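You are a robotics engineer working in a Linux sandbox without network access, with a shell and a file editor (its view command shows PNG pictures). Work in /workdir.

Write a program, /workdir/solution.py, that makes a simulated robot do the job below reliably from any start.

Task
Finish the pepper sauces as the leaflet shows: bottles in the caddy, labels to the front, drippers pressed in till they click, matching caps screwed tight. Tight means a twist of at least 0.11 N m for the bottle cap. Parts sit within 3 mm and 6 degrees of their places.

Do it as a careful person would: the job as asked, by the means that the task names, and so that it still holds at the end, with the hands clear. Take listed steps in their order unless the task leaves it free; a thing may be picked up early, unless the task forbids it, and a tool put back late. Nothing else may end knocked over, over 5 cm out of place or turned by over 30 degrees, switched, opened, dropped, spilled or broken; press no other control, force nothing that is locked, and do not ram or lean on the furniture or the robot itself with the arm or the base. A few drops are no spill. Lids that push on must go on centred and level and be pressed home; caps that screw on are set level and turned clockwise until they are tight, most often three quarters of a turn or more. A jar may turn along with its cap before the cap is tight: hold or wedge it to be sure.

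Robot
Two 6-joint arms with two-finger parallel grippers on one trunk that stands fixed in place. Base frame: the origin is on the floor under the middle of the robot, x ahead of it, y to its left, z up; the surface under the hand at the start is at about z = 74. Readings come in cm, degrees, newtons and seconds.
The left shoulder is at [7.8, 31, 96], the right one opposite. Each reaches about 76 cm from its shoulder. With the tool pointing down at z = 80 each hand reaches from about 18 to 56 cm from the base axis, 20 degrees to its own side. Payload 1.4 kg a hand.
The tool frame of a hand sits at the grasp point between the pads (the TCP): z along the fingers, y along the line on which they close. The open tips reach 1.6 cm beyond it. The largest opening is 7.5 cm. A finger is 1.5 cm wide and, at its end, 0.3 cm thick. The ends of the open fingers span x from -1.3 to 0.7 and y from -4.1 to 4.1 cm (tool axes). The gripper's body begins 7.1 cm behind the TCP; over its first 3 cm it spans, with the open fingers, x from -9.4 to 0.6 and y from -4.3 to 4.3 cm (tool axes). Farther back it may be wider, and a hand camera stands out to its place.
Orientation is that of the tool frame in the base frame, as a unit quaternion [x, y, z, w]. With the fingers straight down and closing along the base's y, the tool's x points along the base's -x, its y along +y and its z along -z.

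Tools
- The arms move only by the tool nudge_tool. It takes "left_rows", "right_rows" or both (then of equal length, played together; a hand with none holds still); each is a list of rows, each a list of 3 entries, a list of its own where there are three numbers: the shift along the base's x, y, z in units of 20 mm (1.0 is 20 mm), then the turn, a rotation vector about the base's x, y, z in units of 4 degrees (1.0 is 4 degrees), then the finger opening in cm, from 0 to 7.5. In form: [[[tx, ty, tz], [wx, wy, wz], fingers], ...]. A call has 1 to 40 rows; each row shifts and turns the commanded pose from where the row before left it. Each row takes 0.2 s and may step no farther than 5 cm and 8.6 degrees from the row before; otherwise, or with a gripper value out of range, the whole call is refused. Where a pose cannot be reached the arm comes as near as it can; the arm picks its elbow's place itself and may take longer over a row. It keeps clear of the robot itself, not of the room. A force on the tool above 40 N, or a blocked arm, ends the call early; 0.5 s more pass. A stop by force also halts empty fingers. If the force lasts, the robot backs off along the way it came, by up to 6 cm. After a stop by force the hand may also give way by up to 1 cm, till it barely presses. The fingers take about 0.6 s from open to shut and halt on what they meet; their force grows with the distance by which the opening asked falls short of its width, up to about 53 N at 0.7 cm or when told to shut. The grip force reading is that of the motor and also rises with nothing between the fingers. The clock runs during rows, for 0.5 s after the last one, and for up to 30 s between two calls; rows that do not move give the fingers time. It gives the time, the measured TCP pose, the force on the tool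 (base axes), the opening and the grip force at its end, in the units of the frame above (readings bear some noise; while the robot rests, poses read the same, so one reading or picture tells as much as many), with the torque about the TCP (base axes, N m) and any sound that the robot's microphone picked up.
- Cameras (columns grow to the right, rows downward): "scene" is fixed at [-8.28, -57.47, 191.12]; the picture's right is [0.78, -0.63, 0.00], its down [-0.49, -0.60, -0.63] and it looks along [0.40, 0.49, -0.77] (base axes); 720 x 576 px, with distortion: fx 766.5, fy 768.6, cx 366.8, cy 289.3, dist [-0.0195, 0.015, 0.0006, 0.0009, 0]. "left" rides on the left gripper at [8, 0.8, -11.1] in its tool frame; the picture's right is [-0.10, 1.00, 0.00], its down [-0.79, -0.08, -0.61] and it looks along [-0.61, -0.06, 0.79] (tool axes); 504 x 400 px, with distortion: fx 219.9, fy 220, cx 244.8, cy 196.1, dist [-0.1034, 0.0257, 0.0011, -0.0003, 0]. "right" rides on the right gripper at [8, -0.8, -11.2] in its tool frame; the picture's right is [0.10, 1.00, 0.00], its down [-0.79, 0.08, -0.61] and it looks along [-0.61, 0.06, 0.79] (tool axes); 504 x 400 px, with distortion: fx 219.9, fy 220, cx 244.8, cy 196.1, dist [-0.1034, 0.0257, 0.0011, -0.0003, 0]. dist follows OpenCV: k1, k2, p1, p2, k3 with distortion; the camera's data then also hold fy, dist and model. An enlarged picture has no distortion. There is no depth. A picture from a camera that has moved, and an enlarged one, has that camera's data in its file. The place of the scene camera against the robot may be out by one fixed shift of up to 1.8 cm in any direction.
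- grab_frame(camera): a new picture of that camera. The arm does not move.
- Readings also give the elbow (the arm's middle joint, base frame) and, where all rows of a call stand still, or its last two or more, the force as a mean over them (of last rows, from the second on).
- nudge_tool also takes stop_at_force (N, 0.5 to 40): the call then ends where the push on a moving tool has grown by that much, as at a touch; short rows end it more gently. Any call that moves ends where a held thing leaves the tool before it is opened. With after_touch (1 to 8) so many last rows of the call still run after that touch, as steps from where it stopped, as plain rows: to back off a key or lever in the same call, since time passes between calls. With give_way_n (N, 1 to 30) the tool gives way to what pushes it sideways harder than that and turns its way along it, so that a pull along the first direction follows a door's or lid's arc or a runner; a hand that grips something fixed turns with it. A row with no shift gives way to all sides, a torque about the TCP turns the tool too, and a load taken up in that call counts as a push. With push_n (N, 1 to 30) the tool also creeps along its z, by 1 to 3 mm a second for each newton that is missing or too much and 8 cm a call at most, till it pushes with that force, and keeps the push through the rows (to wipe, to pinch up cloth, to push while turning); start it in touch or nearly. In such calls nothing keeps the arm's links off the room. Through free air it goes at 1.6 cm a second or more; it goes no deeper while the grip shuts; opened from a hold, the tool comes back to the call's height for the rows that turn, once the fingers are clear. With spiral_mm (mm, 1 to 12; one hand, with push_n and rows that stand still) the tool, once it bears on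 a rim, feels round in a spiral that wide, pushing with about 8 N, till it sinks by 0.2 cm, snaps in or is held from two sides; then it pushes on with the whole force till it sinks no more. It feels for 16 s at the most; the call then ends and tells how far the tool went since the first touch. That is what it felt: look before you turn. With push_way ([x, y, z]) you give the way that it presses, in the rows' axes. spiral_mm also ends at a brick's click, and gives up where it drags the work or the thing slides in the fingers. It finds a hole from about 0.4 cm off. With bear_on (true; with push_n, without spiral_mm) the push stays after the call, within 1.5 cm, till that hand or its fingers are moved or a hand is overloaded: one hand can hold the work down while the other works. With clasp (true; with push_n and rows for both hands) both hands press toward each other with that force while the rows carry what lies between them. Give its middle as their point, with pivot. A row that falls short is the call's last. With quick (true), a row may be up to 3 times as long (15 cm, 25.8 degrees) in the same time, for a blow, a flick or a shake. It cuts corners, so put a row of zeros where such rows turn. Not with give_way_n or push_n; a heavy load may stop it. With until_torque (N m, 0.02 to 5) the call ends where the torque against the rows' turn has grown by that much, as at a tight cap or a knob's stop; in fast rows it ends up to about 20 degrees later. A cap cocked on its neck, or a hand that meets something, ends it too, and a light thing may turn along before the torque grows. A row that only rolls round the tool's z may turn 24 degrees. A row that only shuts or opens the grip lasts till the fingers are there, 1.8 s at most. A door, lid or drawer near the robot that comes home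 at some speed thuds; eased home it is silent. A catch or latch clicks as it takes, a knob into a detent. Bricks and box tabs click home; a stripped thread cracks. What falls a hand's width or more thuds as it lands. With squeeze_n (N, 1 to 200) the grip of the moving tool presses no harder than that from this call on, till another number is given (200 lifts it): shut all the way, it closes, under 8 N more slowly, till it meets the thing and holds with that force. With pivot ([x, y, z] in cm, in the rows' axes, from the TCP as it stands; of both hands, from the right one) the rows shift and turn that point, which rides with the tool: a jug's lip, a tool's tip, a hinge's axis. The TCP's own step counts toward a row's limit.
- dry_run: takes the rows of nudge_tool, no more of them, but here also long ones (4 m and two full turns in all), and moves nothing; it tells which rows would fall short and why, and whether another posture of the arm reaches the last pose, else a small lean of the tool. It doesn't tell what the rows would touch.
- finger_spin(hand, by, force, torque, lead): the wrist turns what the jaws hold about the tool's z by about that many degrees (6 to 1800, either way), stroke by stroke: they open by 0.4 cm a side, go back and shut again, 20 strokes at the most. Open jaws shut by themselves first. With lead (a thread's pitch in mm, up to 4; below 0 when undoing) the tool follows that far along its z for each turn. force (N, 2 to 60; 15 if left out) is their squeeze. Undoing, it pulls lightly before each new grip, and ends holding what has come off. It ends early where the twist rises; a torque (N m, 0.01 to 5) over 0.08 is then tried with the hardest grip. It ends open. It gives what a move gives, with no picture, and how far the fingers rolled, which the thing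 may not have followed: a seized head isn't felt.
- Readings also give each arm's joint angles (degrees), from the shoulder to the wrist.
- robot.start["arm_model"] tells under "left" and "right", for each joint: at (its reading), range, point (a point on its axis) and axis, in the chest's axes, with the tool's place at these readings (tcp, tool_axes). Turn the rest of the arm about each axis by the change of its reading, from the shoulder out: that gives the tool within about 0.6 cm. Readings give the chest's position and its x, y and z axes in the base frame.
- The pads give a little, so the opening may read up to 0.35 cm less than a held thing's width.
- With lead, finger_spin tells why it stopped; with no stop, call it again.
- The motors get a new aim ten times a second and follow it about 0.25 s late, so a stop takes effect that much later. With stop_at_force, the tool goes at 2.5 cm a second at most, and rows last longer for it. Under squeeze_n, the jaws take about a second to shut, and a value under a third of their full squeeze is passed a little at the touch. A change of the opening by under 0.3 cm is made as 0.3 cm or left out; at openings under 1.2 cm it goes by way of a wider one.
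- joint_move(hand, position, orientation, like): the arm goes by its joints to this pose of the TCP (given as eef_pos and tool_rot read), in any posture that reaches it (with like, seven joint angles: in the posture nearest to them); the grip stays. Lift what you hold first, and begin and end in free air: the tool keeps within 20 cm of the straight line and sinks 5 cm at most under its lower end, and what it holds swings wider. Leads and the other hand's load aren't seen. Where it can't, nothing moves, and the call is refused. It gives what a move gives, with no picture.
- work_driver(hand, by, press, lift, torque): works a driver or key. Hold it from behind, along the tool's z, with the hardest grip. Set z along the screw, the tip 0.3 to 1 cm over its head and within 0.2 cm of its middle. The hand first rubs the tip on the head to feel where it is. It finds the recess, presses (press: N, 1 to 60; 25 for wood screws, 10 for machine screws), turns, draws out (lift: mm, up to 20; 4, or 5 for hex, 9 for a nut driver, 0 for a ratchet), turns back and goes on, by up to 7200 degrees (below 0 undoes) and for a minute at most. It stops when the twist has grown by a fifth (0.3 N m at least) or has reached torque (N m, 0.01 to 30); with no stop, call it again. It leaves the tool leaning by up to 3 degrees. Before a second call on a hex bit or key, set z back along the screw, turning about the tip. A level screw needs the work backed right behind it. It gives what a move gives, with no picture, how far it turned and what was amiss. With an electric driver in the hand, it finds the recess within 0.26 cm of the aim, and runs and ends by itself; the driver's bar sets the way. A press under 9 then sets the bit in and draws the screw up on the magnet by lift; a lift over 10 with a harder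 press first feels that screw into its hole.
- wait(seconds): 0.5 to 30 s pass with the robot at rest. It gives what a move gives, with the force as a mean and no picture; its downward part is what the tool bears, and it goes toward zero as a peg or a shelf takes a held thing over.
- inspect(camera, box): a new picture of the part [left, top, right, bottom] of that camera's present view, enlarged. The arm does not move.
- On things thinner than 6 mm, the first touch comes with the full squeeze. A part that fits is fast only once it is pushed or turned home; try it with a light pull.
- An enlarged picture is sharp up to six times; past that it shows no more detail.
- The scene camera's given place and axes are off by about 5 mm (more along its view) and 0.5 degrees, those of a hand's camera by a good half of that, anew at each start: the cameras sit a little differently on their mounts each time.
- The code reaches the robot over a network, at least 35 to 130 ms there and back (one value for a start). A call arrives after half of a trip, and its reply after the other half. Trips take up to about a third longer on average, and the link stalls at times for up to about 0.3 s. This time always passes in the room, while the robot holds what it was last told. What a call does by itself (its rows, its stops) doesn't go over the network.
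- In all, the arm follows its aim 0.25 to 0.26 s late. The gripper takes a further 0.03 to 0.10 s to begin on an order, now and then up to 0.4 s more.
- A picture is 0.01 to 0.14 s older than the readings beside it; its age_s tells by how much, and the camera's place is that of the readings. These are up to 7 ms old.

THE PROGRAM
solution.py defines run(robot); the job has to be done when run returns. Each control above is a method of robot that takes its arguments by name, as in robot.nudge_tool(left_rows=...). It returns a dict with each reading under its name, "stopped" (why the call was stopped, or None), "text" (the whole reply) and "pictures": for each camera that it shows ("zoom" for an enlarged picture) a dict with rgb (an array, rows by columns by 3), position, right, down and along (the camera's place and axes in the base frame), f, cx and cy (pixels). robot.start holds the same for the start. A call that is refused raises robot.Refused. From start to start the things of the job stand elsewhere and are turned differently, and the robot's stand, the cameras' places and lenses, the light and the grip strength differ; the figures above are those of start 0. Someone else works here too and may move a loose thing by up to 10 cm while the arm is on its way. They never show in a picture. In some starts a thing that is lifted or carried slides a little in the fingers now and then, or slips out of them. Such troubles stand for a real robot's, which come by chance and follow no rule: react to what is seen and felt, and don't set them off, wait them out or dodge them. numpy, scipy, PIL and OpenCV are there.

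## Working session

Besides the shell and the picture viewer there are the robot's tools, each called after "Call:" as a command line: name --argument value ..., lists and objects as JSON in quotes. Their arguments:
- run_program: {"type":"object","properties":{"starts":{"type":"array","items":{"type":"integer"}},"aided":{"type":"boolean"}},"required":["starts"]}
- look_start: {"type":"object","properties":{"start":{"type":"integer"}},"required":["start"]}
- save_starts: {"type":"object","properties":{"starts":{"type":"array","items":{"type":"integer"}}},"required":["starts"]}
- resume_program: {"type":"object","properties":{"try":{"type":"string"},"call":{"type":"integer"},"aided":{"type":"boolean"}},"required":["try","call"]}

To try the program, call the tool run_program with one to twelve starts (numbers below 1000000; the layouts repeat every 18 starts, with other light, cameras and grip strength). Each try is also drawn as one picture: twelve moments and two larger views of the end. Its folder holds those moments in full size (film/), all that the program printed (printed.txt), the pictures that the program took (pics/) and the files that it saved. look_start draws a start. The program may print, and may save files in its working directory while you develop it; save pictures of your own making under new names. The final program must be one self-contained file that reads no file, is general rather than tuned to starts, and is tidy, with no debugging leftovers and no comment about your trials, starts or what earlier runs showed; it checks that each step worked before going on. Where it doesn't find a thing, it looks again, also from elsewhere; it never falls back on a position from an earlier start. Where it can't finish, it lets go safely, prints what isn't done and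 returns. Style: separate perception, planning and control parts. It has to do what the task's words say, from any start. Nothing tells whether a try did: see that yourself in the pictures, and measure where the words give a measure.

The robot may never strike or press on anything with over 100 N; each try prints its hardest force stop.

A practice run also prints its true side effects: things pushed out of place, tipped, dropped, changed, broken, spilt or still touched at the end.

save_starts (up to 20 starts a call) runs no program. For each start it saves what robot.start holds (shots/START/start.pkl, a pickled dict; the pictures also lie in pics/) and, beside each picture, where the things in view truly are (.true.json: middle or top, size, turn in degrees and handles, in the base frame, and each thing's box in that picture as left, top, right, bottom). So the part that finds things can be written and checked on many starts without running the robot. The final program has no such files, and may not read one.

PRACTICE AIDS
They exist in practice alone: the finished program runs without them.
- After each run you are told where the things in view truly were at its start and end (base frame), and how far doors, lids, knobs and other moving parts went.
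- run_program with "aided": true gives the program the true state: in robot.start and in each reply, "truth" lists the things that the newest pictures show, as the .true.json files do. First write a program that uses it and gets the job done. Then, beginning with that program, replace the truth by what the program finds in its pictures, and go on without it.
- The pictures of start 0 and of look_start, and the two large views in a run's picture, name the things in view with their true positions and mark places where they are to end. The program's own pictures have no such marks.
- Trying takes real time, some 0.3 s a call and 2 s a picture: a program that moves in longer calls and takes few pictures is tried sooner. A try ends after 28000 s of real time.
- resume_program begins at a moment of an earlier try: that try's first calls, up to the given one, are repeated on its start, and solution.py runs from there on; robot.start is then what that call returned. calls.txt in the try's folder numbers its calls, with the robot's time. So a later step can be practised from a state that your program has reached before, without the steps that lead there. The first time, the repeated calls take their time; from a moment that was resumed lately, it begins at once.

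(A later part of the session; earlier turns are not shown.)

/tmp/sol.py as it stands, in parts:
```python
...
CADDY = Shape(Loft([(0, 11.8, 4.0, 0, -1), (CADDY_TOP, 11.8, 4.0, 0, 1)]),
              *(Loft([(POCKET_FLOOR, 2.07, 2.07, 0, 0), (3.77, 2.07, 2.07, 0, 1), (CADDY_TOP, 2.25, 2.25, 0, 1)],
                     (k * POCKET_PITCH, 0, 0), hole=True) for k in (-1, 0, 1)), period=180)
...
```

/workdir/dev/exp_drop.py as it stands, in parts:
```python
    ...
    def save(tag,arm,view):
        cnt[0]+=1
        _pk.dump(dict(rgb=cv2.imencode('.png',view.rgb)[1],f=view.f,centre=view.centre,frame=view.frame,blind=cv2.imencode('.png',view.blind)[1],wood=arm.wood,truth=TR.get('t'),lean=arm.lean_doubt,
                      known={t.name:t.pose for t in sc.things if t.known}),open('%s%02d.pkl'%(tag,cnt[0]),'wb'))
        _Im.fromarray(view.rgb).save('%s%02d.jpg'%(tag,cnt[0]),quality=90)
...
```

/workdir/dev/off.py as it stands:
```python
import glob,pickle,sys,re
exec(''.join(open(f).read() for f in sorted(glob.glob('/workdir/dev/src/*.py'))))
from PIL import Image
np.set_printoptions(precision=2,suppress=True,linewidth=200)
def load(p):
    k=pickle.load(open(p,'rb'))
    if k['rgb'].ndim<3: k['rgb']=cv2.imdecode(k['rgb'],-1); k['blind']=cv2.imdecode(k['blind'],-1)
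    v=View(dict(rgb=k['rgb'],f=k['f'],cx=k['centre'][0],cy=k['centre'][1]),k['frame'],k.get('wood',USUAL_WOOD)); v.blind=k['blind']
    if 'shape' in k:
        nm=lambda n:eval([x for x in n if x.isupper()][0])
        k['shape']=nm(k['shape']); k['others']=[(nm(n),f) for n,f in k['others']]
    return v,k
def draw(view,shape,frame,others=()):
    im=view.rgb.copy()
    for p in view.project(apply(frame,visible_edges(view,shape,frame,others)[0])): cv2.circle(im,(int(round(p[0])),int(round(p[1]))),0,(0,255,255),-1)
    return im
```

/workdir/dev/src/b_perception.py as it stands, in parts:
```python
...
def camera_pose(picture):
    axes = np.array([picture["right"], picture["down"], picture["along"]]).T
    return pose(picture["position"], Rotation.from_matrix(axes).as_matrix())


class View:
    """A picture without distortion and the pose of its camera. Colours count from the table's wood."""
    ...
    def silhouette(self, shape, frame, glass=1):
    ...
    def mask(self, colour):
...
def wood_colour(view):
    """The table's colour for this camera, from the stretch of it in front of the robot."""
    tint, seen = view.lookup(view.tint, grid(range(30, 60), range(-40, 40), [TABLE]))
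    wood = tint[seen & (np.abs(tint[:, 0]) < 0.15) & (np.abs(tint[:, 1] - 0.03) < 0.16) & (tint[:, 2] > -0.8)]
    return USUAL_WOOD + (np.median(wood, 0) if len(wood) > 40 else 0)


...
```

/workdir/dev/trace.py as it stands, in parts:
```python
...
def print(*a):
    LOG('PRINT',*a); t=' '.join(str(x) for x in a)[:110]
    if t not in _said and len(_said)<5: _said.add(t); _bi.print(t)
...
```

Call:
run_program --starts '[156,157,158,159,160,161,162,163,164,166,167,168]' --aided true

```text
start 156: the program ran to its end; ended at 1431 s after 715 calls; force stops 0; side effects: none; picture: runs/041_start156/film.png
truly, at the start (base frame, cm): sauce caddy middle [46.6, -5.2, 76.0], turned -117.0 degrees; pepper sauce bottle middle [47.9, 16.6, 79.9], turned -90.0 degrees; pepper sauce bottle middle [49.5, 23.1, 79.9], turned 61.0 degrees; pepper sauce bottle middle [32.8, 9.7, 79.9], turned 41.0 degrees; dripper middle [32.1, -16.7, 76.0], turned -127.0 degrees; bottle cap middle [43.0, -44.3, 75.7], turned -55.0 degrees; dripper middle [29.1, -20.7, 76.0], turned -127.0 degrees; bottle cap middle [42.0, -27.5, 75.7], turned -4.0 degrees; dripper middle [26.1, -24.8, 76.0], turned -127.0 degrees; bottle cap middle [49.4, -25.2, 75.7], turned -93.0 degrees; dripper rest middle [29.1, -20.7, 74.8], turned -127.0 degrees; leaflet middle [71.6, -27.0, 87.3], turned 90.0 degrees
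truly, at the end (base frame, cm): sauce caddy middle [41.5, -5.7, 76.0], turned -85.0 degrees; pepper sauce bottle middle [40.8, 1.8, 80.9], turned -85.0 degrees; pepper sauce bottle middle [41.5, -5.7, 80.9], turned -86.0 degrees; pepper sauce bottle middle [42.2, -13.2, 80.9], turned -85.0 degrees; dripper middle [41.5, -5.7, 87.3], turned 108.0 degrees; bottle cap middle [43.0, -44.3, 75.7], turned -55.0 degrees; dripper middle [42.2, -13.2, 87.3], turned -160.0 degrees; bottle cap middle [42.1, -27.6, 75.7], turned -4.0 degrees; dripper middle [40.8, 1.8, 87.3], turned 31.0 degrees; bottle cap middle [49.4, -25.2, 75.7], turned -93.0 degrees; dripper rest middle [29.3, -20.7, 74.8], turned -126.0 degrees; measuring cup middle [30.0, -66.0, 93.6], turned -90.0 degrees; leaflet middle [69.4, 22.2, 87.3], turned -84.0 degrees; rice jar middle [41.5, -68.0, 99.2], turned -80.0 degrees; leaflet middle [71.6, -27.0, 87.3], turned 90.0 degrees
INJECT dripper at [ 33. -20.  82.] False
Starting over: left the tool
Starting over: the dripper has been moved
Starting over: the left hand does not get to the dripper
Starting over: the dripper stands elsewhere than planned for
wall 1813 cpu 284 fits 336
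RECOVERED

start 157: the program ran to its end; ended at 1100 s after 576 calls; force stops 0; side effects: none; picture: runs/041_start157/film.png
truly, at the start (base frame, cm): sauce caddy middle [39.3, 2.7, 76.0], turned -105.0 degrees; pepper sauce bottle middle [45.4, 22.7, 79.9], turned -55.0 degrees; pepper sauce bottle middle [45.4, 29.8, 79.9], turned 30.0 degrees; pepper sauce bottle middle [31.8, 22.5, 79.9], turned -76.0 degrees; dripper middle [34.8, -20.4, 76.0], turned -99.0 degrees; bottle cap middle [43.6, -32.8, 75.7], turned -32.0 degrees; dripper middle [34.1, -25.3, 76.0], turned -99.0 degrees; bottle cap middle [56.2, -9.0, 75.7], turned -93.0 degrees; dripper middle [33.3, -30.3, 76.0], turned -99.0 degrees; bottle cap middle [50.6, -16.8, 75.7], turned -156.0 degrees; dripper rest middle [34.1, -25.3, 74.8], turned -99.0 degrees; measuring cup middle [30.0, -56.0, 93.6], turned -90.0 degrees; rice jar middle [41.5, -58.0, 99.2], turned -80.0 degrees; lid middle [41.5, -58.0, 107.7], turned -80.0 degrees; leaflet middle [71.6, -17.0, 87.3], turned 90.0 degrees
truly, at the end (base frame, cm): sauce caddy middle [38.9, 1.8, 76.0], turned -91.0 degrees; pepper sauce bottle middle [39.0, 9.3, 80.9], turned -94.0 degrees; pepper sauce bottle middle [38.9, 1.8, 80.9], turned -90.0 degrees; pepper sauce bottle middle [38.8, -5.7, 80.9], turned -91.0 degrees; dripper middle [38.9, 1.8, 87.3], turned 119.0 degrees; bottle cap middle [39.0, 9.3, 87.3], turned -176.0 degrees; dripper middle [38.8, -5.7, 87.3], turned -88.0 degrees; bottle cap middle [56.2, -9.0, 75.7], turned -93.0 degrees; dripper middle [39.0, 9.3, 87.3], turned 43.0 degrees; bottle cap middle [50.6, -16.8, 75.7], turned -156.0 degrees; measuring cup middle [30.0, -56.0, 93.6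], turned -90.0 degrees; dripper rest middle [34.1, -25.6, 74.8], turned -96.0 degrees; rice jar middle [41.5, -58.0, 99.2], turned -80.0 degrees; lid middle [41.5, -58.0, 107.7], turned -80.0 degrees; leaflet middle [65.9, 31.7, 87.3], turned -98.0 degrees; leaflet middle [71.6, -17.0, 87.3], turned 90.0 degrees
truly, parts that move: rice cooker heat dial turns from 210 (shut) to 0 (open) degrees: 210 at the start, 210 to 210 on the way, 210 at the end
Starting over: a pose is out of the left arm's reach
INJECT green cap at [ 44. -34.  82.] True
Starting over: left the tool
wall 1477 cpu 160 fits 183
RECOVERED

start 158: the program ran to its end; ended at 898 s after 584 calls; force stops 0; side effects: ps dripper on the floor; picture: runs/041_start158/film.png
truly, at the start (base frame, cm): sauce caddy middle [47.1, 9.3, 76.0], turned -56.0 degrees; pepper sauce bottle middle [59.4, 31.4, 79.9], turned -96.0 degrees; pepper sauce bottle middle [40.6, 37.1, 79.9], turned -21.0 degrees; pepper sauce bottle middle [39.4, 29.3, 79.9], turned -78.0 degrees; dripper middle [48.1, -12.5, 76.0], turned -96.0 degrees; bottle cap middle [58.9, -25.7, 75.7], turned -108.0 degrees; dripper middle [47.6, -17.5, 76.0], turned -96.0 degrees; bottle cap middle [54.3, -9.4, 75.7], turned -92.0 degrees; dripper middle [47.1, -22.4, 76.0], turned -96.0 degrees; bottle cap middle [66.2, -9.0, 75.7], turned 75.0 degrees; measuring cup middle [40.0, -51.0, 93.6], turned -90.0 degrees; rice jar middle [51.5, -53.0, 99.2], turned -80.0 degrees; lid middle [51.5, -53.0, 107.7], turned -80.0 degrees; dripper rest middle [47.6, -17.5, 74.8], turned -96.0 degrees
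truly, at the end (base frame, cm): sauce caddy middle [48.0, 8.7, 76.0], turned -58.0 degrees; pepper sauce bottle middle [44.0, 15.0, 80.9], turned -58.0 degrees; pepper sauce bottle middle [47.9, 8.8, 80.9], turned -58.0 degrees; pepper sauce bottle middle [51.9, 2.4, 80.9], turned -58.0 degrees; dripper middle [47.9, 8.8, 87.3], turned -133.0 degrees; bottle cap middle [58.9, -25.7, 75.7], turned -108.0 degrees; dripper middle [44.0, 15.0, 87.3], turned -118.0 degrees; bottle cap middle [54.3, -9.4, 75.7], turned -92.0 degrees; dripper middle [-31.5, -18.5, 1.0], turned -27.0 degrees; bottle cap middle [66.2, -9.0, 75.7], turned 75.0 degrees; measuring cup middle [40.0, -51.0, 93.6], turned -90.0 degrees; rice jar middle [51.5, -53.0, 99.2], turned -80.0 degrees; lid middle [51.5, -53.0, 107.7], turned -80.0 degrees; dripper rest middle [47.5, -17.4, 74.8], turned -97.0 degrees
truly, parts that move: rice cooker heat dial turns from 210 (shut) to 0 (open) degrees: 210 at the start, 210 to 210 on the way, 210 at the end
INJECT dripper at [ 48. -23.  89.] True
Starting over: left the tool
Starting over: not found: dripper
Starting over: no dripper is left
Not done: press a dripper into the red bottle; screw the green cap tight; screw the yellow cap tight; screw th
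wall 1350 cpu 207 fits 571

start 159: the program ran to its end; ended at 1014 s after 566 calls; force stops 0; side effects: none; picture: runs/041_start159/film.png
truly, at the start (base frame, cm): sauce caddy middle [36.1, 10.9, 76.0], turned -23.0 degrees; pepper sauce bottle middle [34.1, 26.6, 79.9], turned -77.0 degrees; pepper sauce bottle middle [39.3, 50.8, 79.9], turned -65.0 degrees; pepper sauce bottle middle [40.6, 39.2, 79.9], turned -122.0 degrees; dripper middle [32.3, -5.4, 76.0], turned -110.0 degrees; bottle cap middle [38.8, -21.7, 75.7], turned -96.0 degrees; dripper middle [30.6, -10.1, 76.0], turned -110.0 degrees; bottle cap middle [39.5, -5.8, 75.7], turned -93.0 degrees; dripper middle [28.9, -14.8, 76.0], turned -110.0 degrees; bottle cap middle [42.3, -12.5, 75.7], turned -126.0 degrees; dripper rest middle [30.6, -10.1, 74.8], turned -110.0 degrees; leaflet middle [62.2, 42.0, 87.3], turned -89.0 degrees
truly, at the end (base frame, cm): sauce caddy middle [35.5, 10.1, 76.0], turned -24.0 degrees; pepper sauce bottle middle [28.7, 13.2, 80.9], turned -27.0 degrees; pepper sauce bottle middle [35.5, 10.2, 80.9], turned -24.0 degrees; pepper sauce bottle middle [42.3, 7.1, 80.9], turned -24.0 degrees; dripper middle [42.3, 7.1, 87.3], turned -69.0 degrees; bottle cap middle [28.7, 13.2, 87.3], turned -17.0 degrees; dripper middle [28.7, 13.2, 87.3], turned -10.0 degrees; bottle cap middle [39.5, -5.8, 75.7], turned -93.0 degrees; dripper middle [35.5, 10.2, 87.3], turned 172.0 degrees; bottle cap middle [42.3, -12.5, 75.7], turned -126.0 degrees; measuring cup middle [25.0, -46.0, 93.6], turned -90.0 degrees; lid middle [36.5, -48.0, 107.7], turned -80.0 degrees; rice jar middle [36.5, -48.0, 99.2], turned -80.0 degrees; dripper rest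 middle [30.4, -9.7, 74.8], turned -109.0 degrees; rice cooker heat dial middle [47.3, -55.0, 96.2], turned to 210.0 degrees (shut 210.0, open 0.0); rice cooker middle [60.3, -55.0, 100.5], turned -90.0 degrees
truly, parts that move: rice cooker heat dial turns from 210 (shut) to 0 (open) degrees: 210 at the start, 210 to 210 on the way, 210 at the end
Starting over: the left hand does not get to the dripper
INJECT green cap at [ 39. -22.  87.] False
Starting over: left the tool
wall 1409 cpu 149 fits 169
RECOVERED

start 160: the program ran to its end; ended at 1281 s after 744 calls; force stops 0; side effects: none; picture: runs/041_start160/film.png
truly, at the start (base frame, cm): sauce caddy middle [32.9, -1.3, 76.0], turned -83.0 degrees; pepper sauce bottle middle [44.8, 16.2, 79.9], turned 134.0 degrees; pepper sauce bottle middle [43.4, 32.8, 79.9], turned -161.0 degrees; pepper sauce bottle middle [23.2, 14.4, 79.9], turned -98.0 degrees; dripper middle [26.9, -20.2, 76.0], turned -75.0 degrees; bottle cap middle [50.7, -29.3, 75.7], turned -90.0 degrees; dripper middle [28.2, -25.0, 76.0], turned -75.0 degrees; bottle cap middle [50.1, -16.6, 75.7], turned -84.0 degrees; dripper middle [29.5, -29.8, 76.0], turned -75.0 degrees; bottle cap middle [38.0, -32.9, 75.7], turned -113.0 degrees; dripper rest middle [28.2, -25.0, 74.8], turned -75.0 degrees; leaflet middle [66.6, -22.0, 87.3], turned 90.0 degrees
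truly, at the end (base frame, cm): sauce caddy middle [32.5, 5.1, 76.0], turned -85.0 degrees; pepper sauce bottle middle [31.8, 12.7, 80.9], turned -85.0 degrees; pepper sauce bottle middle [32.5, 5.2, 80.9], turned -85.0 degrees; pepper sauce bottle middle [33.8, 23.6, 79.9], turned -89.0 degrees; dripper middle [26.9, -20.2, 76.0], turned -75.0 degrees; bottle cap middle [50.7, -29.3, 75.7], turned -90.0 degrees; dripper middle [28.2, -25.0, 76.0], turned -75.0 degrees; bottle cap middle [50.1, -16.6, 75.7], turned -84.0 degrees; dripper middle [29.5, -29.8, 76.0], turned -75.0 degrees; bottle cap middle [38.0, -32.9, 75.7], turned -113.0 degrees; dripper rest middle [28.2, -25.0, 74.8], turned -75.0 degrees; measuring cup middle [25.0, -61.0, 93.6], turned -90.0 degrees; rice jar middle [36.5, -63.0, 99.2], turned -80.0 degrees; leaflet middle [65.6, 26.9, 87.3], turned -90.0 degrees
Starting over: the caddy is not where it was
Not done: set the red bottle in the caddy; press a dripper into the green bottle; press a dripper into the yel
wall 2185 cpu 479 fits 378

start 161: the program ran to its end; ended at 1803 s after 860 calls; force stops 20, the hardest at 43 N; side effects: ps dripper is still touched; picture: runs/041_start161/film.png
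truly, at the start (base frame, cm): sauce caddy middle [47.1, -5.1, 76.0], turned -62.0 degrees; pepper sauce bottle middle [54.5, 13.9, 79.9], turned -77.0 degrees; pepper sauce bottle middle [38.6, 35.8, 79.9], turned 133.0 degrees; pepper sauce bottle middle [31.8, 19.8, 79.9], turned -85.0 degrees; dripper middle [37.4, -24.4, 76.0], turned -112.0 degrees; bottle cap middle [58.2, -25.5, 75.7], turned -89.0 degrees; dripper middle [35.5, -29.0, 76.0], turned -112.0 degrees; bottle cap middle [49.3, -22.3, 75.7], turned 162.0 degrees; dripper middle [33.6, -33.6, 76.0], turned -112.0 degrees; bottle cap middle [54.5, -30.7, 75.7], turned -77.0 degrees; dripper rest middle [35.5, -29.0, 74.8], turned -112.0 degrees; measuring cup middle [35.0, -61.0, 93.6], turned -90.0 degrees; rice jar middle [46.5, -63.0, 99.2], turned -80.0 degrees
truly, at the end (base frame, cm): sauce caddy middle [44.5, -5.2, 76.0], turned -73.0 degrees; pepper sauce bottle middle [42.4, 1.9, 80.9], turned -73.0 degrees; pepper sauce bottle middle [44.5, -5.3, 80.9], turned -73.0 degrees; pepper sauce bottle middle [46.7, -12.5, 80.9], turned -73.0 degrees; dripper middle [44.5, -5.3, 87.3], turned 107.0 degrees; bottle cap middle [58.2, -25.5, 75.7], turned -89.0 degrees; dripper middle [35.9, 13.5, 80.0], turned -129.0 degrees; bottle cap middle [49.3, -22.3, 75.7], turned 162.0 degrees; dripper middle [46.7, -12.5, 87.3], turned -165.0 degrees; bottle cap middle [54.5, -30.7, 75.7], turned -77.0 degrees; dripper rest middle [35.6, -29.0, 74.8], turned -112.0 degrees; measuring cup middle [35.0, -61.0, 93.6], turned -90.0 degrees; leaflet middle [73.0, 22.0, 87.3], turned -90.0 degrees; rice jar middle [46.5, -63.0, 99.2], turned -80.0 degrees
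Starting over: the right hand does not get to the red bottle
INJECT dripper at [ 39. -25.  80.] True
Starting over: left the tool
Starting over: the dripper is not where it was
Starting over: the dripper has been moved
wall 2209 cpu 359 fits 386

start 162: the program ran to its end; ended at 1134 s after 609 calls; force stops 0; side effects: none; picture: runs/041_start162/film.png
truly, at the start (base frame, cm): sauce caddy middle [53.3, 5.8, 76.0], turned -143.0 degrees; pepper sauce bottle middle [61.3, 22.7, 79.9], turned -89.0 degrees; pepper sauce bottle middle [56.2, 29.8, 79.9], turned -5.0 degrees; pepper sauce bottle middle [38.8, 23.2, 79.9], turned 38.0 degrees; dripper middle [43.1, -17.9, 76.0], turned -104.0 degrees; bottle cap middle [51.5, -32.0, 75.7], turned -103.0 degrees; dripper middle [41.9, -22.8, 76.0], turned -104.0 degrees; bottle cap middle [54.6, -17.1, 75.7], turned -71.0 degrees; dripper middle [40.6, -27.6, 76.0], turned -104.0 degrees; bottle cap middle [66.3, -12.5, 75.7], turned -101.0 degrees; measuring cup middle [40.0, -56.0, 93.6], turned -90.0 degrees; rice jar middle [51.5, -58.0, 99.2], turned -80.0 degrees; dripper rest middle [41.9, -22.8, 74.8], turned -104.0 degrees; rice cooker heat dial middle [62.3, -65.0, 96.2], turned to 210.0 degrees (shut 210.0, open 0.0)
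truly, at the end (base frame, cm): sauce caddy middle [39.9, 2.3, 76.0], turned -98.0 degrees; pepper sauce bottle middle [40.9, 9.7, 80.9], turned -101.0 degrees; pepper sauce bottle middle [39.9, 2.3, 80.9], turned -99.0 degrees; pepper sauce bottle middle [38.9, -5.1, 80.9], turned -97.0 degrees; dripper middle [39.9, 2.3, 87.3], turned -143.0 degrees; bottle cap middle [40.9, 9.7, 87.3], turned -123.0 degrees; dripper middle [38.9, -5.1, 87.3], turned 142.0 degrees; bottle cap middle [54.6, -17.1, 75.7], turned -71.0 degrees; bottle cap middle [66.3, -12.5, 75.7], turned -101.0 degrees; measuring cup middle [40.0, -56.0, 93.6], turned -90.0 degrees; dripper rest middle [41.3, -22.9, 74.8], turned -105.0 degrees; rice jar middle [51.5, -58.0, 99.2], turned -80.0 degrees; lid middle [51.5, -58.0, 107.7], turned -80.0 degrees; leaflet middle [80.0, 28.6, 87.3], turned -93.0 degrees
truly, parts that move: rice cooker heat dial turns from 210 (shut) to 0 (open) degrees: 210 at the start, 210 to 210 on the way, 210 at the end
INJECT green cap at [ 51. -32.  88.] True
Starting over: left the tool
wall 1492 cpu 152 fits 187
RECOVERED

start 163: the program ran to its end; ended at 1039 s after 640 calls; force stops 1, the hardest at 40 N; side effects: none; picture: runs/041_start163/film.png
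truly, at the start (base frame, cm): sauce caddy middle [54.8, -4.7, 76.0], turned -77.0 degrees; pepper sauce bottle middle [58.6, 14.8, 79.9], turned -61.0 degrees; pepper sauce bottle middle [48.7, 25.9, 79.9], turned 36.0 degrees; pepper sauce bottle middle [50.2, 11.6, 79.9], turned 0.0 degrees; dripper middle [36.8, -25.4, 76.0], turned -98.0 degrees; bottle cap middle [63.5, -27.9, 75.7], turned -71.0 degrees; dripper middle [36.1, -30.4, 76.0], turned -98.0 degrees; bottle cap middle [67.4, -19.6, 75.7], turned -108.0 degrees; dripper middle [35.4, -35.3, 76.0], turned -98.0 degrees; bottle cap middle [55.0, -30.6, 75.7], turned 28.0 degrees; dripper rest middle [36.1, -30.4, 74.8], turned -98.0 degrees
truly, at the end (base frame, cm): sauce caddy middle [57.2, -4.9, 76.0], turned -84.0 degrees; pepper sauce bottle middle [56.2, 2.6, 80.9], turned -84.0 degrees; pepper sauce bottle middle [57.1, -4.9, 80.9], turned -84.0 degrees; pepper sauce bottle middle [57.9, -12.4, 80.9], turned -84.0 degrees; dripper middle [45.5, -19.1, 75.1], turned 140.0 degrees; bottle cap middle [63.5, -27.9, 75.7], turned -71.0 degrees; dripper middle [57.9, -12.4, 87.3], turned 158.0 degrees; bottle cap middle [67.4, -19.6, 75.7], turned -108.0 degrees; dripper middle [57.1, -4.9, 87.3], turned -174.0 degrees; bottle cap middle [55.0, -30.6, 75.7], turned 28.0 degrees; dripper rest middle [36.1, -30.4, 74.8], turned -100.0 degrees; measuring cup middle [40.0, -66.0, 93.6], turned -90.0 degrees
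Starting over: the right arm was stopped: stopped in row 3 (right hand): the force on the tool passed its limi
INJECT dripper at [ 43. -18.  85.] True
Starting over: left the tool
Starting over: the dripper is not where it was
Starting over: not found: dripper
wall 1585 cpu 288 fits 827

start 164: the program ran to its end; ended at 1209 s after 661 calls; force stops 0; side effects: none; picture: runs/041_start164/film.png
truly, at the start (base frame, cm): sauce caddy middle [44.1, 3.1, 76.0], turned -82.0 degrees; pepper sauce bottle middle [53.9, 20.7, 79.9], turned -107.0 degrees; pepper sauce bottle middle [34.4, 43.4, 79.9], turned 8.0 degrees; pepper sauce bottle middle [31.2, 15.7, 79.9], turned 115.0 degrees; dripper middle [36.0, -14.9, 76.0], turned -77.0 degrees; bottle cap middle [38.5, -35.2, 75.7], turned 87.0 degrees; dripper middle [37.2, -19.8, 76.0], turned -77.0 degrees; bottle cap middle [57.7, -13.0, 75.7], turned -68.0 degrees; dripper middle [38.3, -24.7, 76.0], turned -77.0 degrees; bottle cap middle [56.7, -24.6, 75.7], turned -64.0 degrees; dripper rest middle [37.2, -19.8, 74.8], turned -77.0 degrees; measuring cup middle [30.0, -56.0, 93.6], turned -90.0 degrees; rice jar middle [41.5, -58.0, 99.2], turned -80.0 degrees
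truly, at the end (base frame, cm): sauce caddy middle [43.3, 1.4, 76.0], turned -68.0 degrees; pepper sauce bottle middle [40.4, 8.4, 80.9], turned -68.0 degrees; pepper sauce bottle middle [43.2, 1.4, 80.9], turned -68.0 degrees; pepper sauce bottle middle [46.1, -5.6, 80.9], turned -68.0 degrees; dripper middle [43.2, 1.4, 87.3], turned 134.0 degrees; bottle cap middle [38.5, -35.2, 75.7], turned 87.0 degrees; dripper middle [46.1, -5.6, 87.3], turned -157.0 degrees; bottle cap middle [57.7, -13.0, 75.7], turned -68.0 degrees; dripper middle [40.4, 8.4, 87.3], turned 49.0 degrees; bottle cap middle [56.7, -24.6, 75.7], turned -64.0 degrees; measuring cup middle [30.0, -56.0, 93.6], turned -90.0 degrees; dripper rest middle [37.0, -19.2, 74.8], turned -76.0 degrees; rice jar middle [41.5, -58.0, 99.2], turned -80.0 degrees; leaflet middle [71.6, -17.0, 87.3], turned 90.0 degrees; leaflet middle [71.5, 31.9, 87.3], turned -88.0 degrees; rice cooker heat dial middle [52.3, -65.0, 96.2], turned to 210.0 degrees (shut 210.0, open 0.0)
truly, parts that move: rice cooker heat dial turns from 210 (shut) to 0 (open) degrees: 210 at the start, 210 to 210 on the way, 210 at the end
Starting over: a pose is out of the right arm's reach
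Starting over: the dripper stands elsewhere than planned for
INJECT dripper at [ 35. -13.  78.] True
Starting over: left the tool
Starting over: the dripper is not where it was
wall 1587 cpu 211 fits 262
RECOVERED

start 166: the program ran to its end; ended at 778 s after 247 calls; force stops 0; side effects: none; picture: runs/041_start166/film.png
truly, at the start (base frame, cm): sauce caddy middle [28.9, 3.1, 76.0], turned -96.0 degrees; pepper sauce bottle middle [41.9, 19.8, 79.9], turned -85.0 degrees; pepper sauce bottle middle [22.7, 25.7, 79.9], turned 82.0 degrees; pepper sauce bottle middle [38.6, 11.9, 79.9], turned -151.0 degrees; dripper middle [24.8, -19.7, 76.0], turned -90.0 degrees; bottle cap middle [38.2, -29.5, 75.7], turned 86.0 degrees; dripper middle [24.8, -24.7, 76.0], turned -90.0 degrees; bottle cap middle [42.5, -19.5, 75.7], turned -57.0 degrees; dripper middle [24.8, -29.7, 76.0], turned -90.0 degrees; bottle cap middle [35.2, -19.4, 75.7], turned -132.0 degrees; dripper rest middle [24.8, -24.7, 74.8], turned -90.0 degrees; leaflet middle [61.6, -17.0, 87.3], turned 90.0 degrees
truly, at the end (base frame, cm): sauce caddy middle [28.9, 3.1, 76.0], turned -96.0 degrees; pepper sauce bottle middle [29.6, 10.6, 80.9], turned -96.0 degrees; pepper sauce bottle middle [28.9, 3.2, 80.9], turned -96.0 degrees; pepper sauce bottle middle [28.1, -4.3, 80.9], turned -95.0 degrees; dripper middle [24.8, -19.7, 76.0], turned -90.0 degrees; bottle cap middle [38.2, -29.5, 75.7], turned 86.0 degrees; dripper middle [24.8, -24.7, 76.0], turned -90.0 degrees; bottle cap middle [42.5, -19.5, 75.7], turned -57.0 degrees; dripper middle [24.8, -29.7, 76.0], turned -90.0 degrees; bottle cap middle [35.2, -19.4, 75.7], turned -132.0 degrees; measuring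 cup middle [20.0, -56.0, 93.6], turned -90.0 degrees; dripper rest middle [24.8, -24.7, 74.8], turned -90.0 degrees; rice jar middle [31.5, -58.0, 99.2], turned -80.0 degrees; leaflet middle [60.2, 33.5, 87.3], turned -82.0 degrees; leaflet middle [61.6, -17.0, 87.3], turned 90.0 degrees; rice cooker middle [55.3, -65.0, 100.5], turned -90.0 degrees
truly, parts that move: rice cooker heat dial turns from 210 (shut) to 0 (open) degrees: 210 at the start, 210 to 210 on the way, 210 at the end
Starting over: the dripper cannot be grasped
Not done: press a dripper into the green bottle; press a dripper into the yellow bottle; press a dripper into 
wall 1519 cpu 448 fits 71

start 167: the program ran to its end; ended at 1155 s after 632 calls; force stops 0; side effects: none; picture: runs/041_start167/film.png
truly, at the start (base frame, cm): sauce caddy middle [54.4, -4.7, 76.0], turned -117.0 degrees; pepper sauce bottle middle [56.8, 16.8, 79.9], turned -69.0 degrees; pepper sauce bottle middle [52.1, 27.3, 79.9], turned 18.0 degrees; pepper sauce bottle middle [48.9, 12.3, 79.9], turned 169.0 degrees; dripper middle [34.8, -14.9, 76.0], turned -94.0 degrees; bottle cap middle [44.4, -30.1, 75.7], turned -98.0 degrees; dripper middle [34.5, -19.9, 76.0], turned -94.0 degrees; bottle cap middle [62.0, -22.2, 75.7], turned -60.0 degrees; dripper middle [34.2, -24.9, 76.0], turned -94.0 degrees; bottle cap middle [56.2, -27.0, 75.7], turned 62.0 degrees; dripper rest middle [34.5, -19.9, 74.8], turned -94.0 degrees
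truly, at the end (base frame, cm): sauce caddy middle [47.1, -7.4, 76.0], turned -76.0 degrees; pepper sauce bottle middle [45.3, -0.1, 80.9], turned -79.0 degrees; pepper sauce bottle middle [47.0, -7.3, 80.9], turned -76.0 degrees; pepper sauce bottle middle [48.8, -14.7, 80.9], turned -76.0 degrees; dripper middle [45.3, -0.1, 87.3], turned -21.0 degrees; bottle cap middle [45.3, -0.1, 87.3], turned -26.0 degrees; dripper middle [47.0, -7.3, 87.3], turned 103.0 degrees; bottle cap middle [62.0, -22.2, 75.7], turned -60.0 degrees; dripper middle [48.8, -14.7, 87.3], turned 104.0 degrees; bottle cap middle [56.2, -27.0, 75.7], turned 62.0 degrees; dripper rest middle [34.7, -19.9, 74.8], turned -93.0 degrees; measuring cup middle [40.0, -66.0, 93.6], turned -90.0 degrees; leaflet middle [78.0, 18.4, 87.3], turned -86.0 degrees
Starting over: the red bottle stands elsewhere than planned for
INJECT green cap at [ 45. -30.  82.] True
Starting over: left the tool
wall 1455 cpu 157 fits 181
RECOVERED

start 168: the program ran to its end; ended at 1469 s after 750 calls; force stops 15, the hardest at 45 N; side effects: ps dripper is still touched; picture: runs/041_start168/film.png
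truly, at the start (base frame, cm): sauce caddy middle [35.2, 5.5, 76.0], turned -69.0 degrees; pepper sauce bottle middle [49.8, 19.5, 79.9], turned -41.0 degrees; pepper sauce bottle middle [37.6, 36.2, 79.9], turned -53.0 degrees; pepper sauce bottle middle [22.0, 11.9, 79.9], turned -103.0 degrees; dripper middle [20.6, -19.7, 76.0], turned -55.0 degrees; bottle cap middle [41.4, -31.2, 75.7], turned -146.0 degrees; dripper middle [23.5, -23.8, 76.0], turned -55.0 degrees; bottle cap middle [32.7, -23.2, 75.7], turned 95.0 degrees; dripper middle [26.4, -27.9, 76.0], turned -55.0 degrees; bottle cap middle [34.6, -14.4, 75.7], turned -95.0 degrees; dripper rest middle [23.5, -23.8, 74.8], turned -55.0 degrees; measuring cup middle [25.0, -56.0, 93.6], turned -90.0 degrees; rice jar middle [36.5, -58.0, 99.2], turned -80.0 degrees; leaflet middle [66.6, -17.0, 87.3], turned 90.0 degrees; leaflet middle [65.0, 28.6, 87.3], turned -92.0 degrees
truly, at the end (base frame, cm): sauce caddy middle [35.2, 5.5, 76.0], turned -69.0 degrees; pepper sauce bottle middle [32.4, 12.5, 80.9], turned -69.0 degrees; pepper sauce bottle middle [35.1, 5.5, 80.9], turned -69.0 degrees; pepper sauce bottle middle [37.8, -1.5, 80.9], turned -69.0 degrees; dripper middle [35.1, 5.5, 87.3], turned -67.0 degrees; bottle cap middle [41.4, -31.2, 75.7], turned -146.0 degrees; dripper middle [32.4, 12.5, 87.3], turned 65.0 degrees; bottle cap middle [26.0, -0.8, 75.7], turned 38.0 degrees; dripper middle [43.0, 20.8, 78.6], turned -147.0 degrees; bottle cap middle [34.6, -14.4, 75.7], turned -95.0 degrees; leaflet middle [65.0, 28.6, 87.3], turned -92.0 degrees; measuring cup middle [25.0, -56.0, 93.6], turned -90.0 degrees; dripper rest middle [24.2, -23.4, 74.8], turned -57.0 degrees; rice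 jar middle [36.5, -58.0, 99.2], turned -80.0 degrees; rice cooker heat dial middle [47.3, -65.0, 96.2], turned to 210.0 degrees (shut 210.0, open 0.0)
truly, parts that move: rice cooker heat dial turns from 210 (shut) to 0 (open) degrees: 210 at the start, 210 to 210 on the way, 210 at the end
Starting over: the red bottle is not where it was
INJECT dripper at [ 28. -25.  79.] False
Starting over: left the tool
Starting over: a pose is out of the right arm's reach
Starting over: the dripper stands elsewhere than planned for
wall 1991 cpu 366 fits 543
```

```bash
cd /workdir/dev; cat lg.sh; L=../runs/041_start160/log.txt; grep -n "RECOVER" $L | head -30 | cut -c1-170; n=$(grep -n "RECOVER" $L | head -1 | cut -d: -f1); sed -n "$((n-22)),$((n+14))p" $L | cut -c1-200
```

```text
#!/bin/bash
# key lines of a run's log
grep -v " examine \| close \|read_faces\| travel \|^\[[0-9]* [0-9]*s\] visit\| roll \| lower \|calibrate.*False" $1/log.txt | cut -c1-${2:-170}
115:[96 250] RECOVER the caddy is not where it was ['attempt:2262', 'set_bottle:2145', 'insert:2097', 'look:1799']
136:[119 314] RECOVER the caddy is not where it was ['attempt:2262', 'set_bottle:2145', 'insert:2097', 'look:1799']
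163:[148 403] RECOVER the caddy is not where it was ['attempt:2262', 'set_bottle:2145', 'insert:2097', 'look:1799']
185:[172 475] RECOVER the caddy is not where it was ['attempt:2262', 'set_bottle:2145', 'insert:2097', 'look:1799']
210:[199 592] RECOVER the caddy is not where it was ['attempt:2262', 'set_bottle:2145', 'insert:2097', 'look:1799']
233:[224 668] RECOVER the caddy is not where it was ['attempt:2262', 'set_bottle:2145', 'insert:2097', 'look:1799']
298:[292 905] RECOVER the caddy is not where it was ['attempt:2262', 'set_bottle:2145', 'insert:2097', 'look:1799']
324:[320 1014] RECOVER the caddy is not where it was ['attempt:2262', 'set_bottle:2145', 'insert:2097', 'look:1799']
351:[349 1109] RECOVER the caddy is not where it was ['attempt:2262', 'set_bottle:2145', 'insert:2097', 'look:1799']
373:[373 1192] RECOVER the caddy is not where it was ['attempt:2262', 'set_bottle:2145', 'insert:2097', 'look:1799']
403:[406 1290] RECOVER the caddy is not where it was ['attempt:2262', 'set_bottle:2145', 'insert:2098', '_hover:2391', 'hover:2083', 'see_seat:2065', 'look:1799']
426:[431 1352] RECOVER the caddy is not where it was ['attempt:2262', 'set_bottle:2145', 'insert:2097', 'look:1799']
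504:[504 1533] RECOVER the caddy is not where it was ['attempt:2262', 'set_bottle:2145', 'insert:2097', 'look:1799']
520:[519 1577] RECOVER the caddy is not where it was ['attempt:2262', 'set_bottle:2145', 'insert:2097', 'look:1799']
538:[536 1631] RECOVER the caddy is not where it was ['attempt:2262', 'set_bottle:2145', 'insert:2097', 'look:1799']
569:[569 1719] RECOVER the caddy is not where it was ['attempt:2262', 'set_bottle:2145', 'insert:2097', 'look:1799']
584:[583 1767] RECOVER the caddy is not where it was ['attempt:2262', 'set_bottle:2145', 'insert:2097', 'look:1799']
602:[600 1824] RECOVER the caddy is not where it was ['attempt:2262', 'set_bottle:2145', 'insert:2097', 'look:1799']
653:[653 1975] RECOVER the caddy is not where it was ['attempt:2262', 'set_bottle:2145', 'insert:2097', 'look:1799']
683:[685 2060] RECOVER the caddy is not where it was ['attempt:2262', 'set_bottle:2145', 'insert:2097', 'look:1799']
701:[703 2111] RECOVER the caddy is not where it was ['attempt:2262', 'set_bottle:2145', 'insert:2098', '_hover:2391', 'hover:2083', 'see_seat:2065', 'look:1799']
[74 170]     grasp 0.0 left [23.  15.4 80.9] h-7 t15
[74 170] pick left red bottle 
[75 174]     travel r [ 27. -30. 102.] h0 t6 miss [-0.07 -0.21  0.04]
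[76 177]     travel l [20.7 15.7 89.6] h-7 t15 miss [ 0.14 -0.02  0.18]
[77 180]   v48 examine l red bottle r3.0 sc 0.83 sh 0.80 n 146 at [24.5  13.25 74.11] moved [ 1.53 -2.17 -0.02] yaw -5.9 tilt 2.7 err [-0.9  1.5  1.8  0.2  0.1  0.3]
[77 180]     read_faces [-1.  0. -2.  0.]
[79 189]   v49 examine l red bottle r0.6 sc 0.77 sh 0.78 n 213 at [23.75 14.04 74.27] moved [-0.11  0.21  0.23] yaw -10.0 tilt 0.6 err [-1.1  2.1  2.5 -0.   0.6  0.3]
[79 189]     read_faces [-1.  0. -2.  0.]
[83 198]   v50 examine l red bottle r0.6 sc 0.73 sh 0.65 n 170 at [23.79 13.97 74.2 ] moved [ 0.06 -0.06  0.07] yaw -9.1 tilt 0.5 err [-1.2  2.2  2.6 -0.   0.6  0.2]
[84 203]   v51 examine l red bottle r3.0 sc 0.73 sh 0.67 n 126 at [23.85 13.92 74.17] moved [ 0.13 -0.11  0.04] yaw -10.0 tilt 0.6 err [-1.2  2.2  2.6 -0.   0.6  0.2]
[85 207]   v52 examine l red bottle r0.6 sc 0.73 sh 0.66 n 176 at [23.76 13.97 74.2 ] moved [-0.09  0.04  0.03] yaw -9.2 tilt 0.4 err [-1.2  2.2  2.6 -0.   0.6  0.2]
[86 211]   v53 examine l red bottle r11.0 sc 0.70 sh 0.67 n 88 at [23.84 13.71 74.18] moved [ 0.11 -0.33  0.05] yaw -15.4 tilt 1.4 err [-1.2  2.2  2.6 -0.   0.6  0.2]
[87 217]   v54 examine l red bottle r0.6 sc 0.73 sh 0.65 n 173 at [23.79 13.95 74.2 ] moved [-0.05  0.24  0.02] yaw -9.4 tilt 0.5 err [-1.2  2.2  2.6 -0.   0.6  0.2]
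[87 217]     read_faces [-1.  0. -2.  1.]
[90 221]     grip (0, 30) -> 3.97 at [23.9 14.  80.9] h-10 t15
[92 226]   v55 close red bottle held True sh 0.72 n 145 moved [-0.06 -0.04  0.01] turn [ 0.1  0.3 -0.4] tilt 0.4 local [ 2.03 -0.02  6.44]
[92 227] insert left caddy  
[93 233]     travel l [33.8 -7.9 87.2] h7 t16 miss [-0.11 -0.04  0.26]
[94 240]   v56 examine l caddy r3.0 sc 0.44 sh 0.87 n 405 at [32.83 -1.93 74.47] moved [ 0.12 -1.43  0.33] yaw 95.5 tilt 1.1 err [-1.1  2.3  2.6 -0.   0.6  0.1]
[95 244]   v57 examine l caddy r11.0 sc 0.49 sh 0.53 n 214 at [34.37 -1.8  74.52] moved [ 1.65 -1.31  0.37] yaw 93.5 tilt 1.3 err [-1.1  2.3  2.6 -0.   0.6  0.1]
[96 250]   v58 examine l caddy r0.6 sc 0.44 sh 0.94 n 570 at [32.84 -1.88 74.5 ] moved [-1.53 -0.08 -0.02] yaw 95.5 tilt 0.9 err [-1.1  2.3  2.6 -0.   0.6  0.1]
[96 250] PRINT Starting over: the caddy is not where it was
[96 250] RECOVER the caddy is not where it was ['attempt:2262', 'set_bottle:2145', 'insert:2097', 'look:1799']
[99 256] find_again caddy
[101 263]     travel l [ 27.  30. 102.] h0 t6 miss [-0.3   0.24 -0.16]
[103 267]   v59 examine l caddy r8.0 sc 0.44 sh 0.79 n 307 at [31.95 -0.64 74.08] moved [-3.25  3.94  0.08] yaw 95.8 tilt 0.6 err [-1.1  2.3  2.6 -0.   0.6  0.1]
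[104 272]   v60 examine l caddy r8.0 sc 0.66 sh 0.47 n 119 at [26.52 47.93 72.85] moved [ 0.3   5.82 -1.15] yaw -2.6 tilt 0.8 err [-1.1  2.3  2.6 -0.   0.6  0.1]
[105 277]   v61 examine l caddy r0.6 sc 0.66 sh 0.38 n 146 at [26.46 47.88 72.95] moved [-0.06 -0.05  0.1 ] yaw -2.6 tilt 1.1 err [-1.1  2.3  2.6 -0.   0.6  0.1]
[106 281]     travel l [ 30.  14. 102.] h0 t18 miss [ 0.21 -0.05  0.39]
[108 284]     travel l [ 30.  30. 102.] h0 t28 miss [ 0.42  0.03 -0.09]
[110 286]   v62 examine l caddy r8.0 sc 0.37 sh 0.57 n 137 at [47.45 39.11 73.95] moved [ 4.74 -0.66 -0.05] yaw 88.1 tilt 2.4 err [-1.1  2.3  2.6 -0.   0.6  0.1]
[111 288]   v63 examine l caddy r8.0 sc 0.23 sh 0.73 n 178 at [32.55 -0.69 74.1 ] moved [ 0.49 -4.59  0.1 ] yaw 96.1 tilt 0.9 err [-1.1  2.3  2.6 -0.   0.6  0.1]
[112 289]   v64 examine l caddy r8.0 sc 0.35 sh 0.36 n 124 at [46.52 -6.01 73.59] moved [-0.41  2.03 -0.41] yaw 96.3 tilt 1.5 err [-1.1  2.3  2.6 -0.   0.6  0.1]
[113 291]     travel r [ 27. -30. 102.] h0 t6 miss [-0.03 -0.06 -0.24]
[115 297]   v65 examine r caddy r8.0 sc 1.00 sh 0.81 n 302 at [33.68 -2.12 73.61] moved [-0.34 -0.73 -0.39] yaw 96.8 tilt 0.8 err [-2.4  1.8 -3.1  0.5 -0.6 -0.1]
[116 301]   v66 examine r caddy r0.6 sc 1.00 sh 0.98 n 579 at [33.75 -2.   73.54] moved [ 0.07  0.12 -0.07] yaw 96.9 tilt 1.0 err [-2.4  1.8 -3.1  0.5 -0.6 -0.1]
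[116 301]     read_faces [0. 1.]
```

```bash
cd /workdir/dev; L=../runs/041_start166/log.txt; grep -n "RECOVER" $L | head -3 | cut -c1-170; grep "dripper rest\|edge\|calibrate" $L | cut -c1-170 | tail -12; grep "examine . caddy" $L | tail -1 | cut -c1-170
```

```text
197:[174 427] RECOVER the dripper cannot be grasped ['attempt:2262', 'set_dripper:2162', 'fetch:1991']
201:[176 462] RECOVER the dripper cannot be grasped ['attempt:2262', 'set_dripper:2162', 'fetch:1991']
205:[178 498] RECOVER the dripper cannot be grasped ['attempt:2262', 'set_dripper:2162', 'fetch:1991']
[1 1]     calibrate left False [0. 0. 0.] [1, 0] ['inf']
[3 4]     calibrate right False [-0.51 -0.1   0.75] [1, 1] ['inf', 'inf']
[5 8]     calibrate left False [-0.16  0.16  0.13] [1, 1] ['inf', 'inf']
[6 9]     calibrate right True [-0.52 -0.09  0.76] [2, 2] ['0.0011', '0.0005']
[22 34]     calibrate left False [-0.62  0.33  0.78] [2, 2] ['0.0576', '0.0008']
[24 36]   v13 examine l dripper rest r8.0 sc 0.82 sh 0.91 n 50 at [33.86  7.36 73.16] moved [-1.17  1.16 -0.84] yaw 83.2 tilt 0.2 err [-0.1 -1.8 -0.  -0.  -0.   0.5]
[25 37]   v14 examine l dripper rest r0.6 sc 0.84 sh 0.87 n 116 at [33.71  7.4  73.49] moved [-0.16  0.05  0.33] yaw 83.3 tilt 0.3 err [-0.1 -1.8 -0.  -0.  -0.   0.5]
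[30 43]     calibrate left True [-0.16  0.16  0.13] [3, 2] ['0.0002', '0.0008']
[36 61] visit dripper rest
[38 66]   v20 examine l dripper rest r3.0 sc 0.50 sh 0.95 n 70 at [33.21  6.19 73.78] moved [-0.56 -1.2   0.21] yaw 81.8 tilt 1.1 err [-0.2 -1.8  0.7 -0.  -0.1  0.6]
[49 97]     survey edge 19.8
[173 405]   v70 examine l caddy r0.6 sc 1.00 sh 0.89 n 689 at [29.55  3.07 74.01] moved [ 0.04 -0.05 -0.02] yaw 83.3 tilt 0.1 err [ 0.6 -0.7 -0.5  0.1 -0.2 -0.1]
```

```bash
cd /workdir/dev; cat > /tmp/v.py <<'E'
exec(open('/workdir/dev/off.py').read())
ims=[]
v,k=load('/workdir/runs/041_start160/k0058.pkl'); print(k['wood'])
ims+= [draw(v,k['shape'],k['T'],k['others']), np.dstack([v.mask('brown'),v.mask('wood'),v.mask('red')]).astype(np.uint8)*255]
ins=v.silhouette(CADDY,k['T'])>0; print('caddy tint',np.percentile(v.tint[ins&(v.blind==0)],[10,30,50,70,90],axis=0).T)
for s in('left','right'):
    import json
    p='/workdir/runs/041_start160/pics/000_%s.'%s; d=json.load(open(p+'json')); d['rgb']=np.array(Image.open(p+'png').convert('RGB')); ims.append(d['rgb']); print(s,wood_colour(View(d,camera_pose(d))))
ims.append(np.array(Image.open('/workdir/runs/041_start166/pics/027_zoom.png').convert('RGB')))
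ims.append(np.array(Image.open('/workdir/runs/041_start166/pics/000_scene.png').convert('RGB')))
ims=[cv2.resize(i,(500,400)) for i in ims]
Image.fromarray(np.vstack([np.hstack(ims[:3]),np.hstack(ims[3:])])).save('/tmp/m.png')
E
ls ../runs/041_start166/pics | grep png | sed -n 15,26p | tr '\n' ' '; python3 /tmp/v.py
```

```text
017_zoom.png 018_zoom.png 019_zoom.png 020_zoom.png 021_zoom.png 022_zoom.png 025_zoom.png 026_zoom.png 027_zoom.png 028_zoom.png 029_zoom.png 030_zoom.png [0.12 0.32 5.38]
caddy tint [[ 0.06  0.26  0.34  0.36  0.42]
 [-0.07  0.05  0.14  0.18  0.23]
 [-1.84 -1.19 -0.92 -0.73 -0.45]]
left [0.12 0.32 5.38]
right [0.14 0.29 5.15]
```

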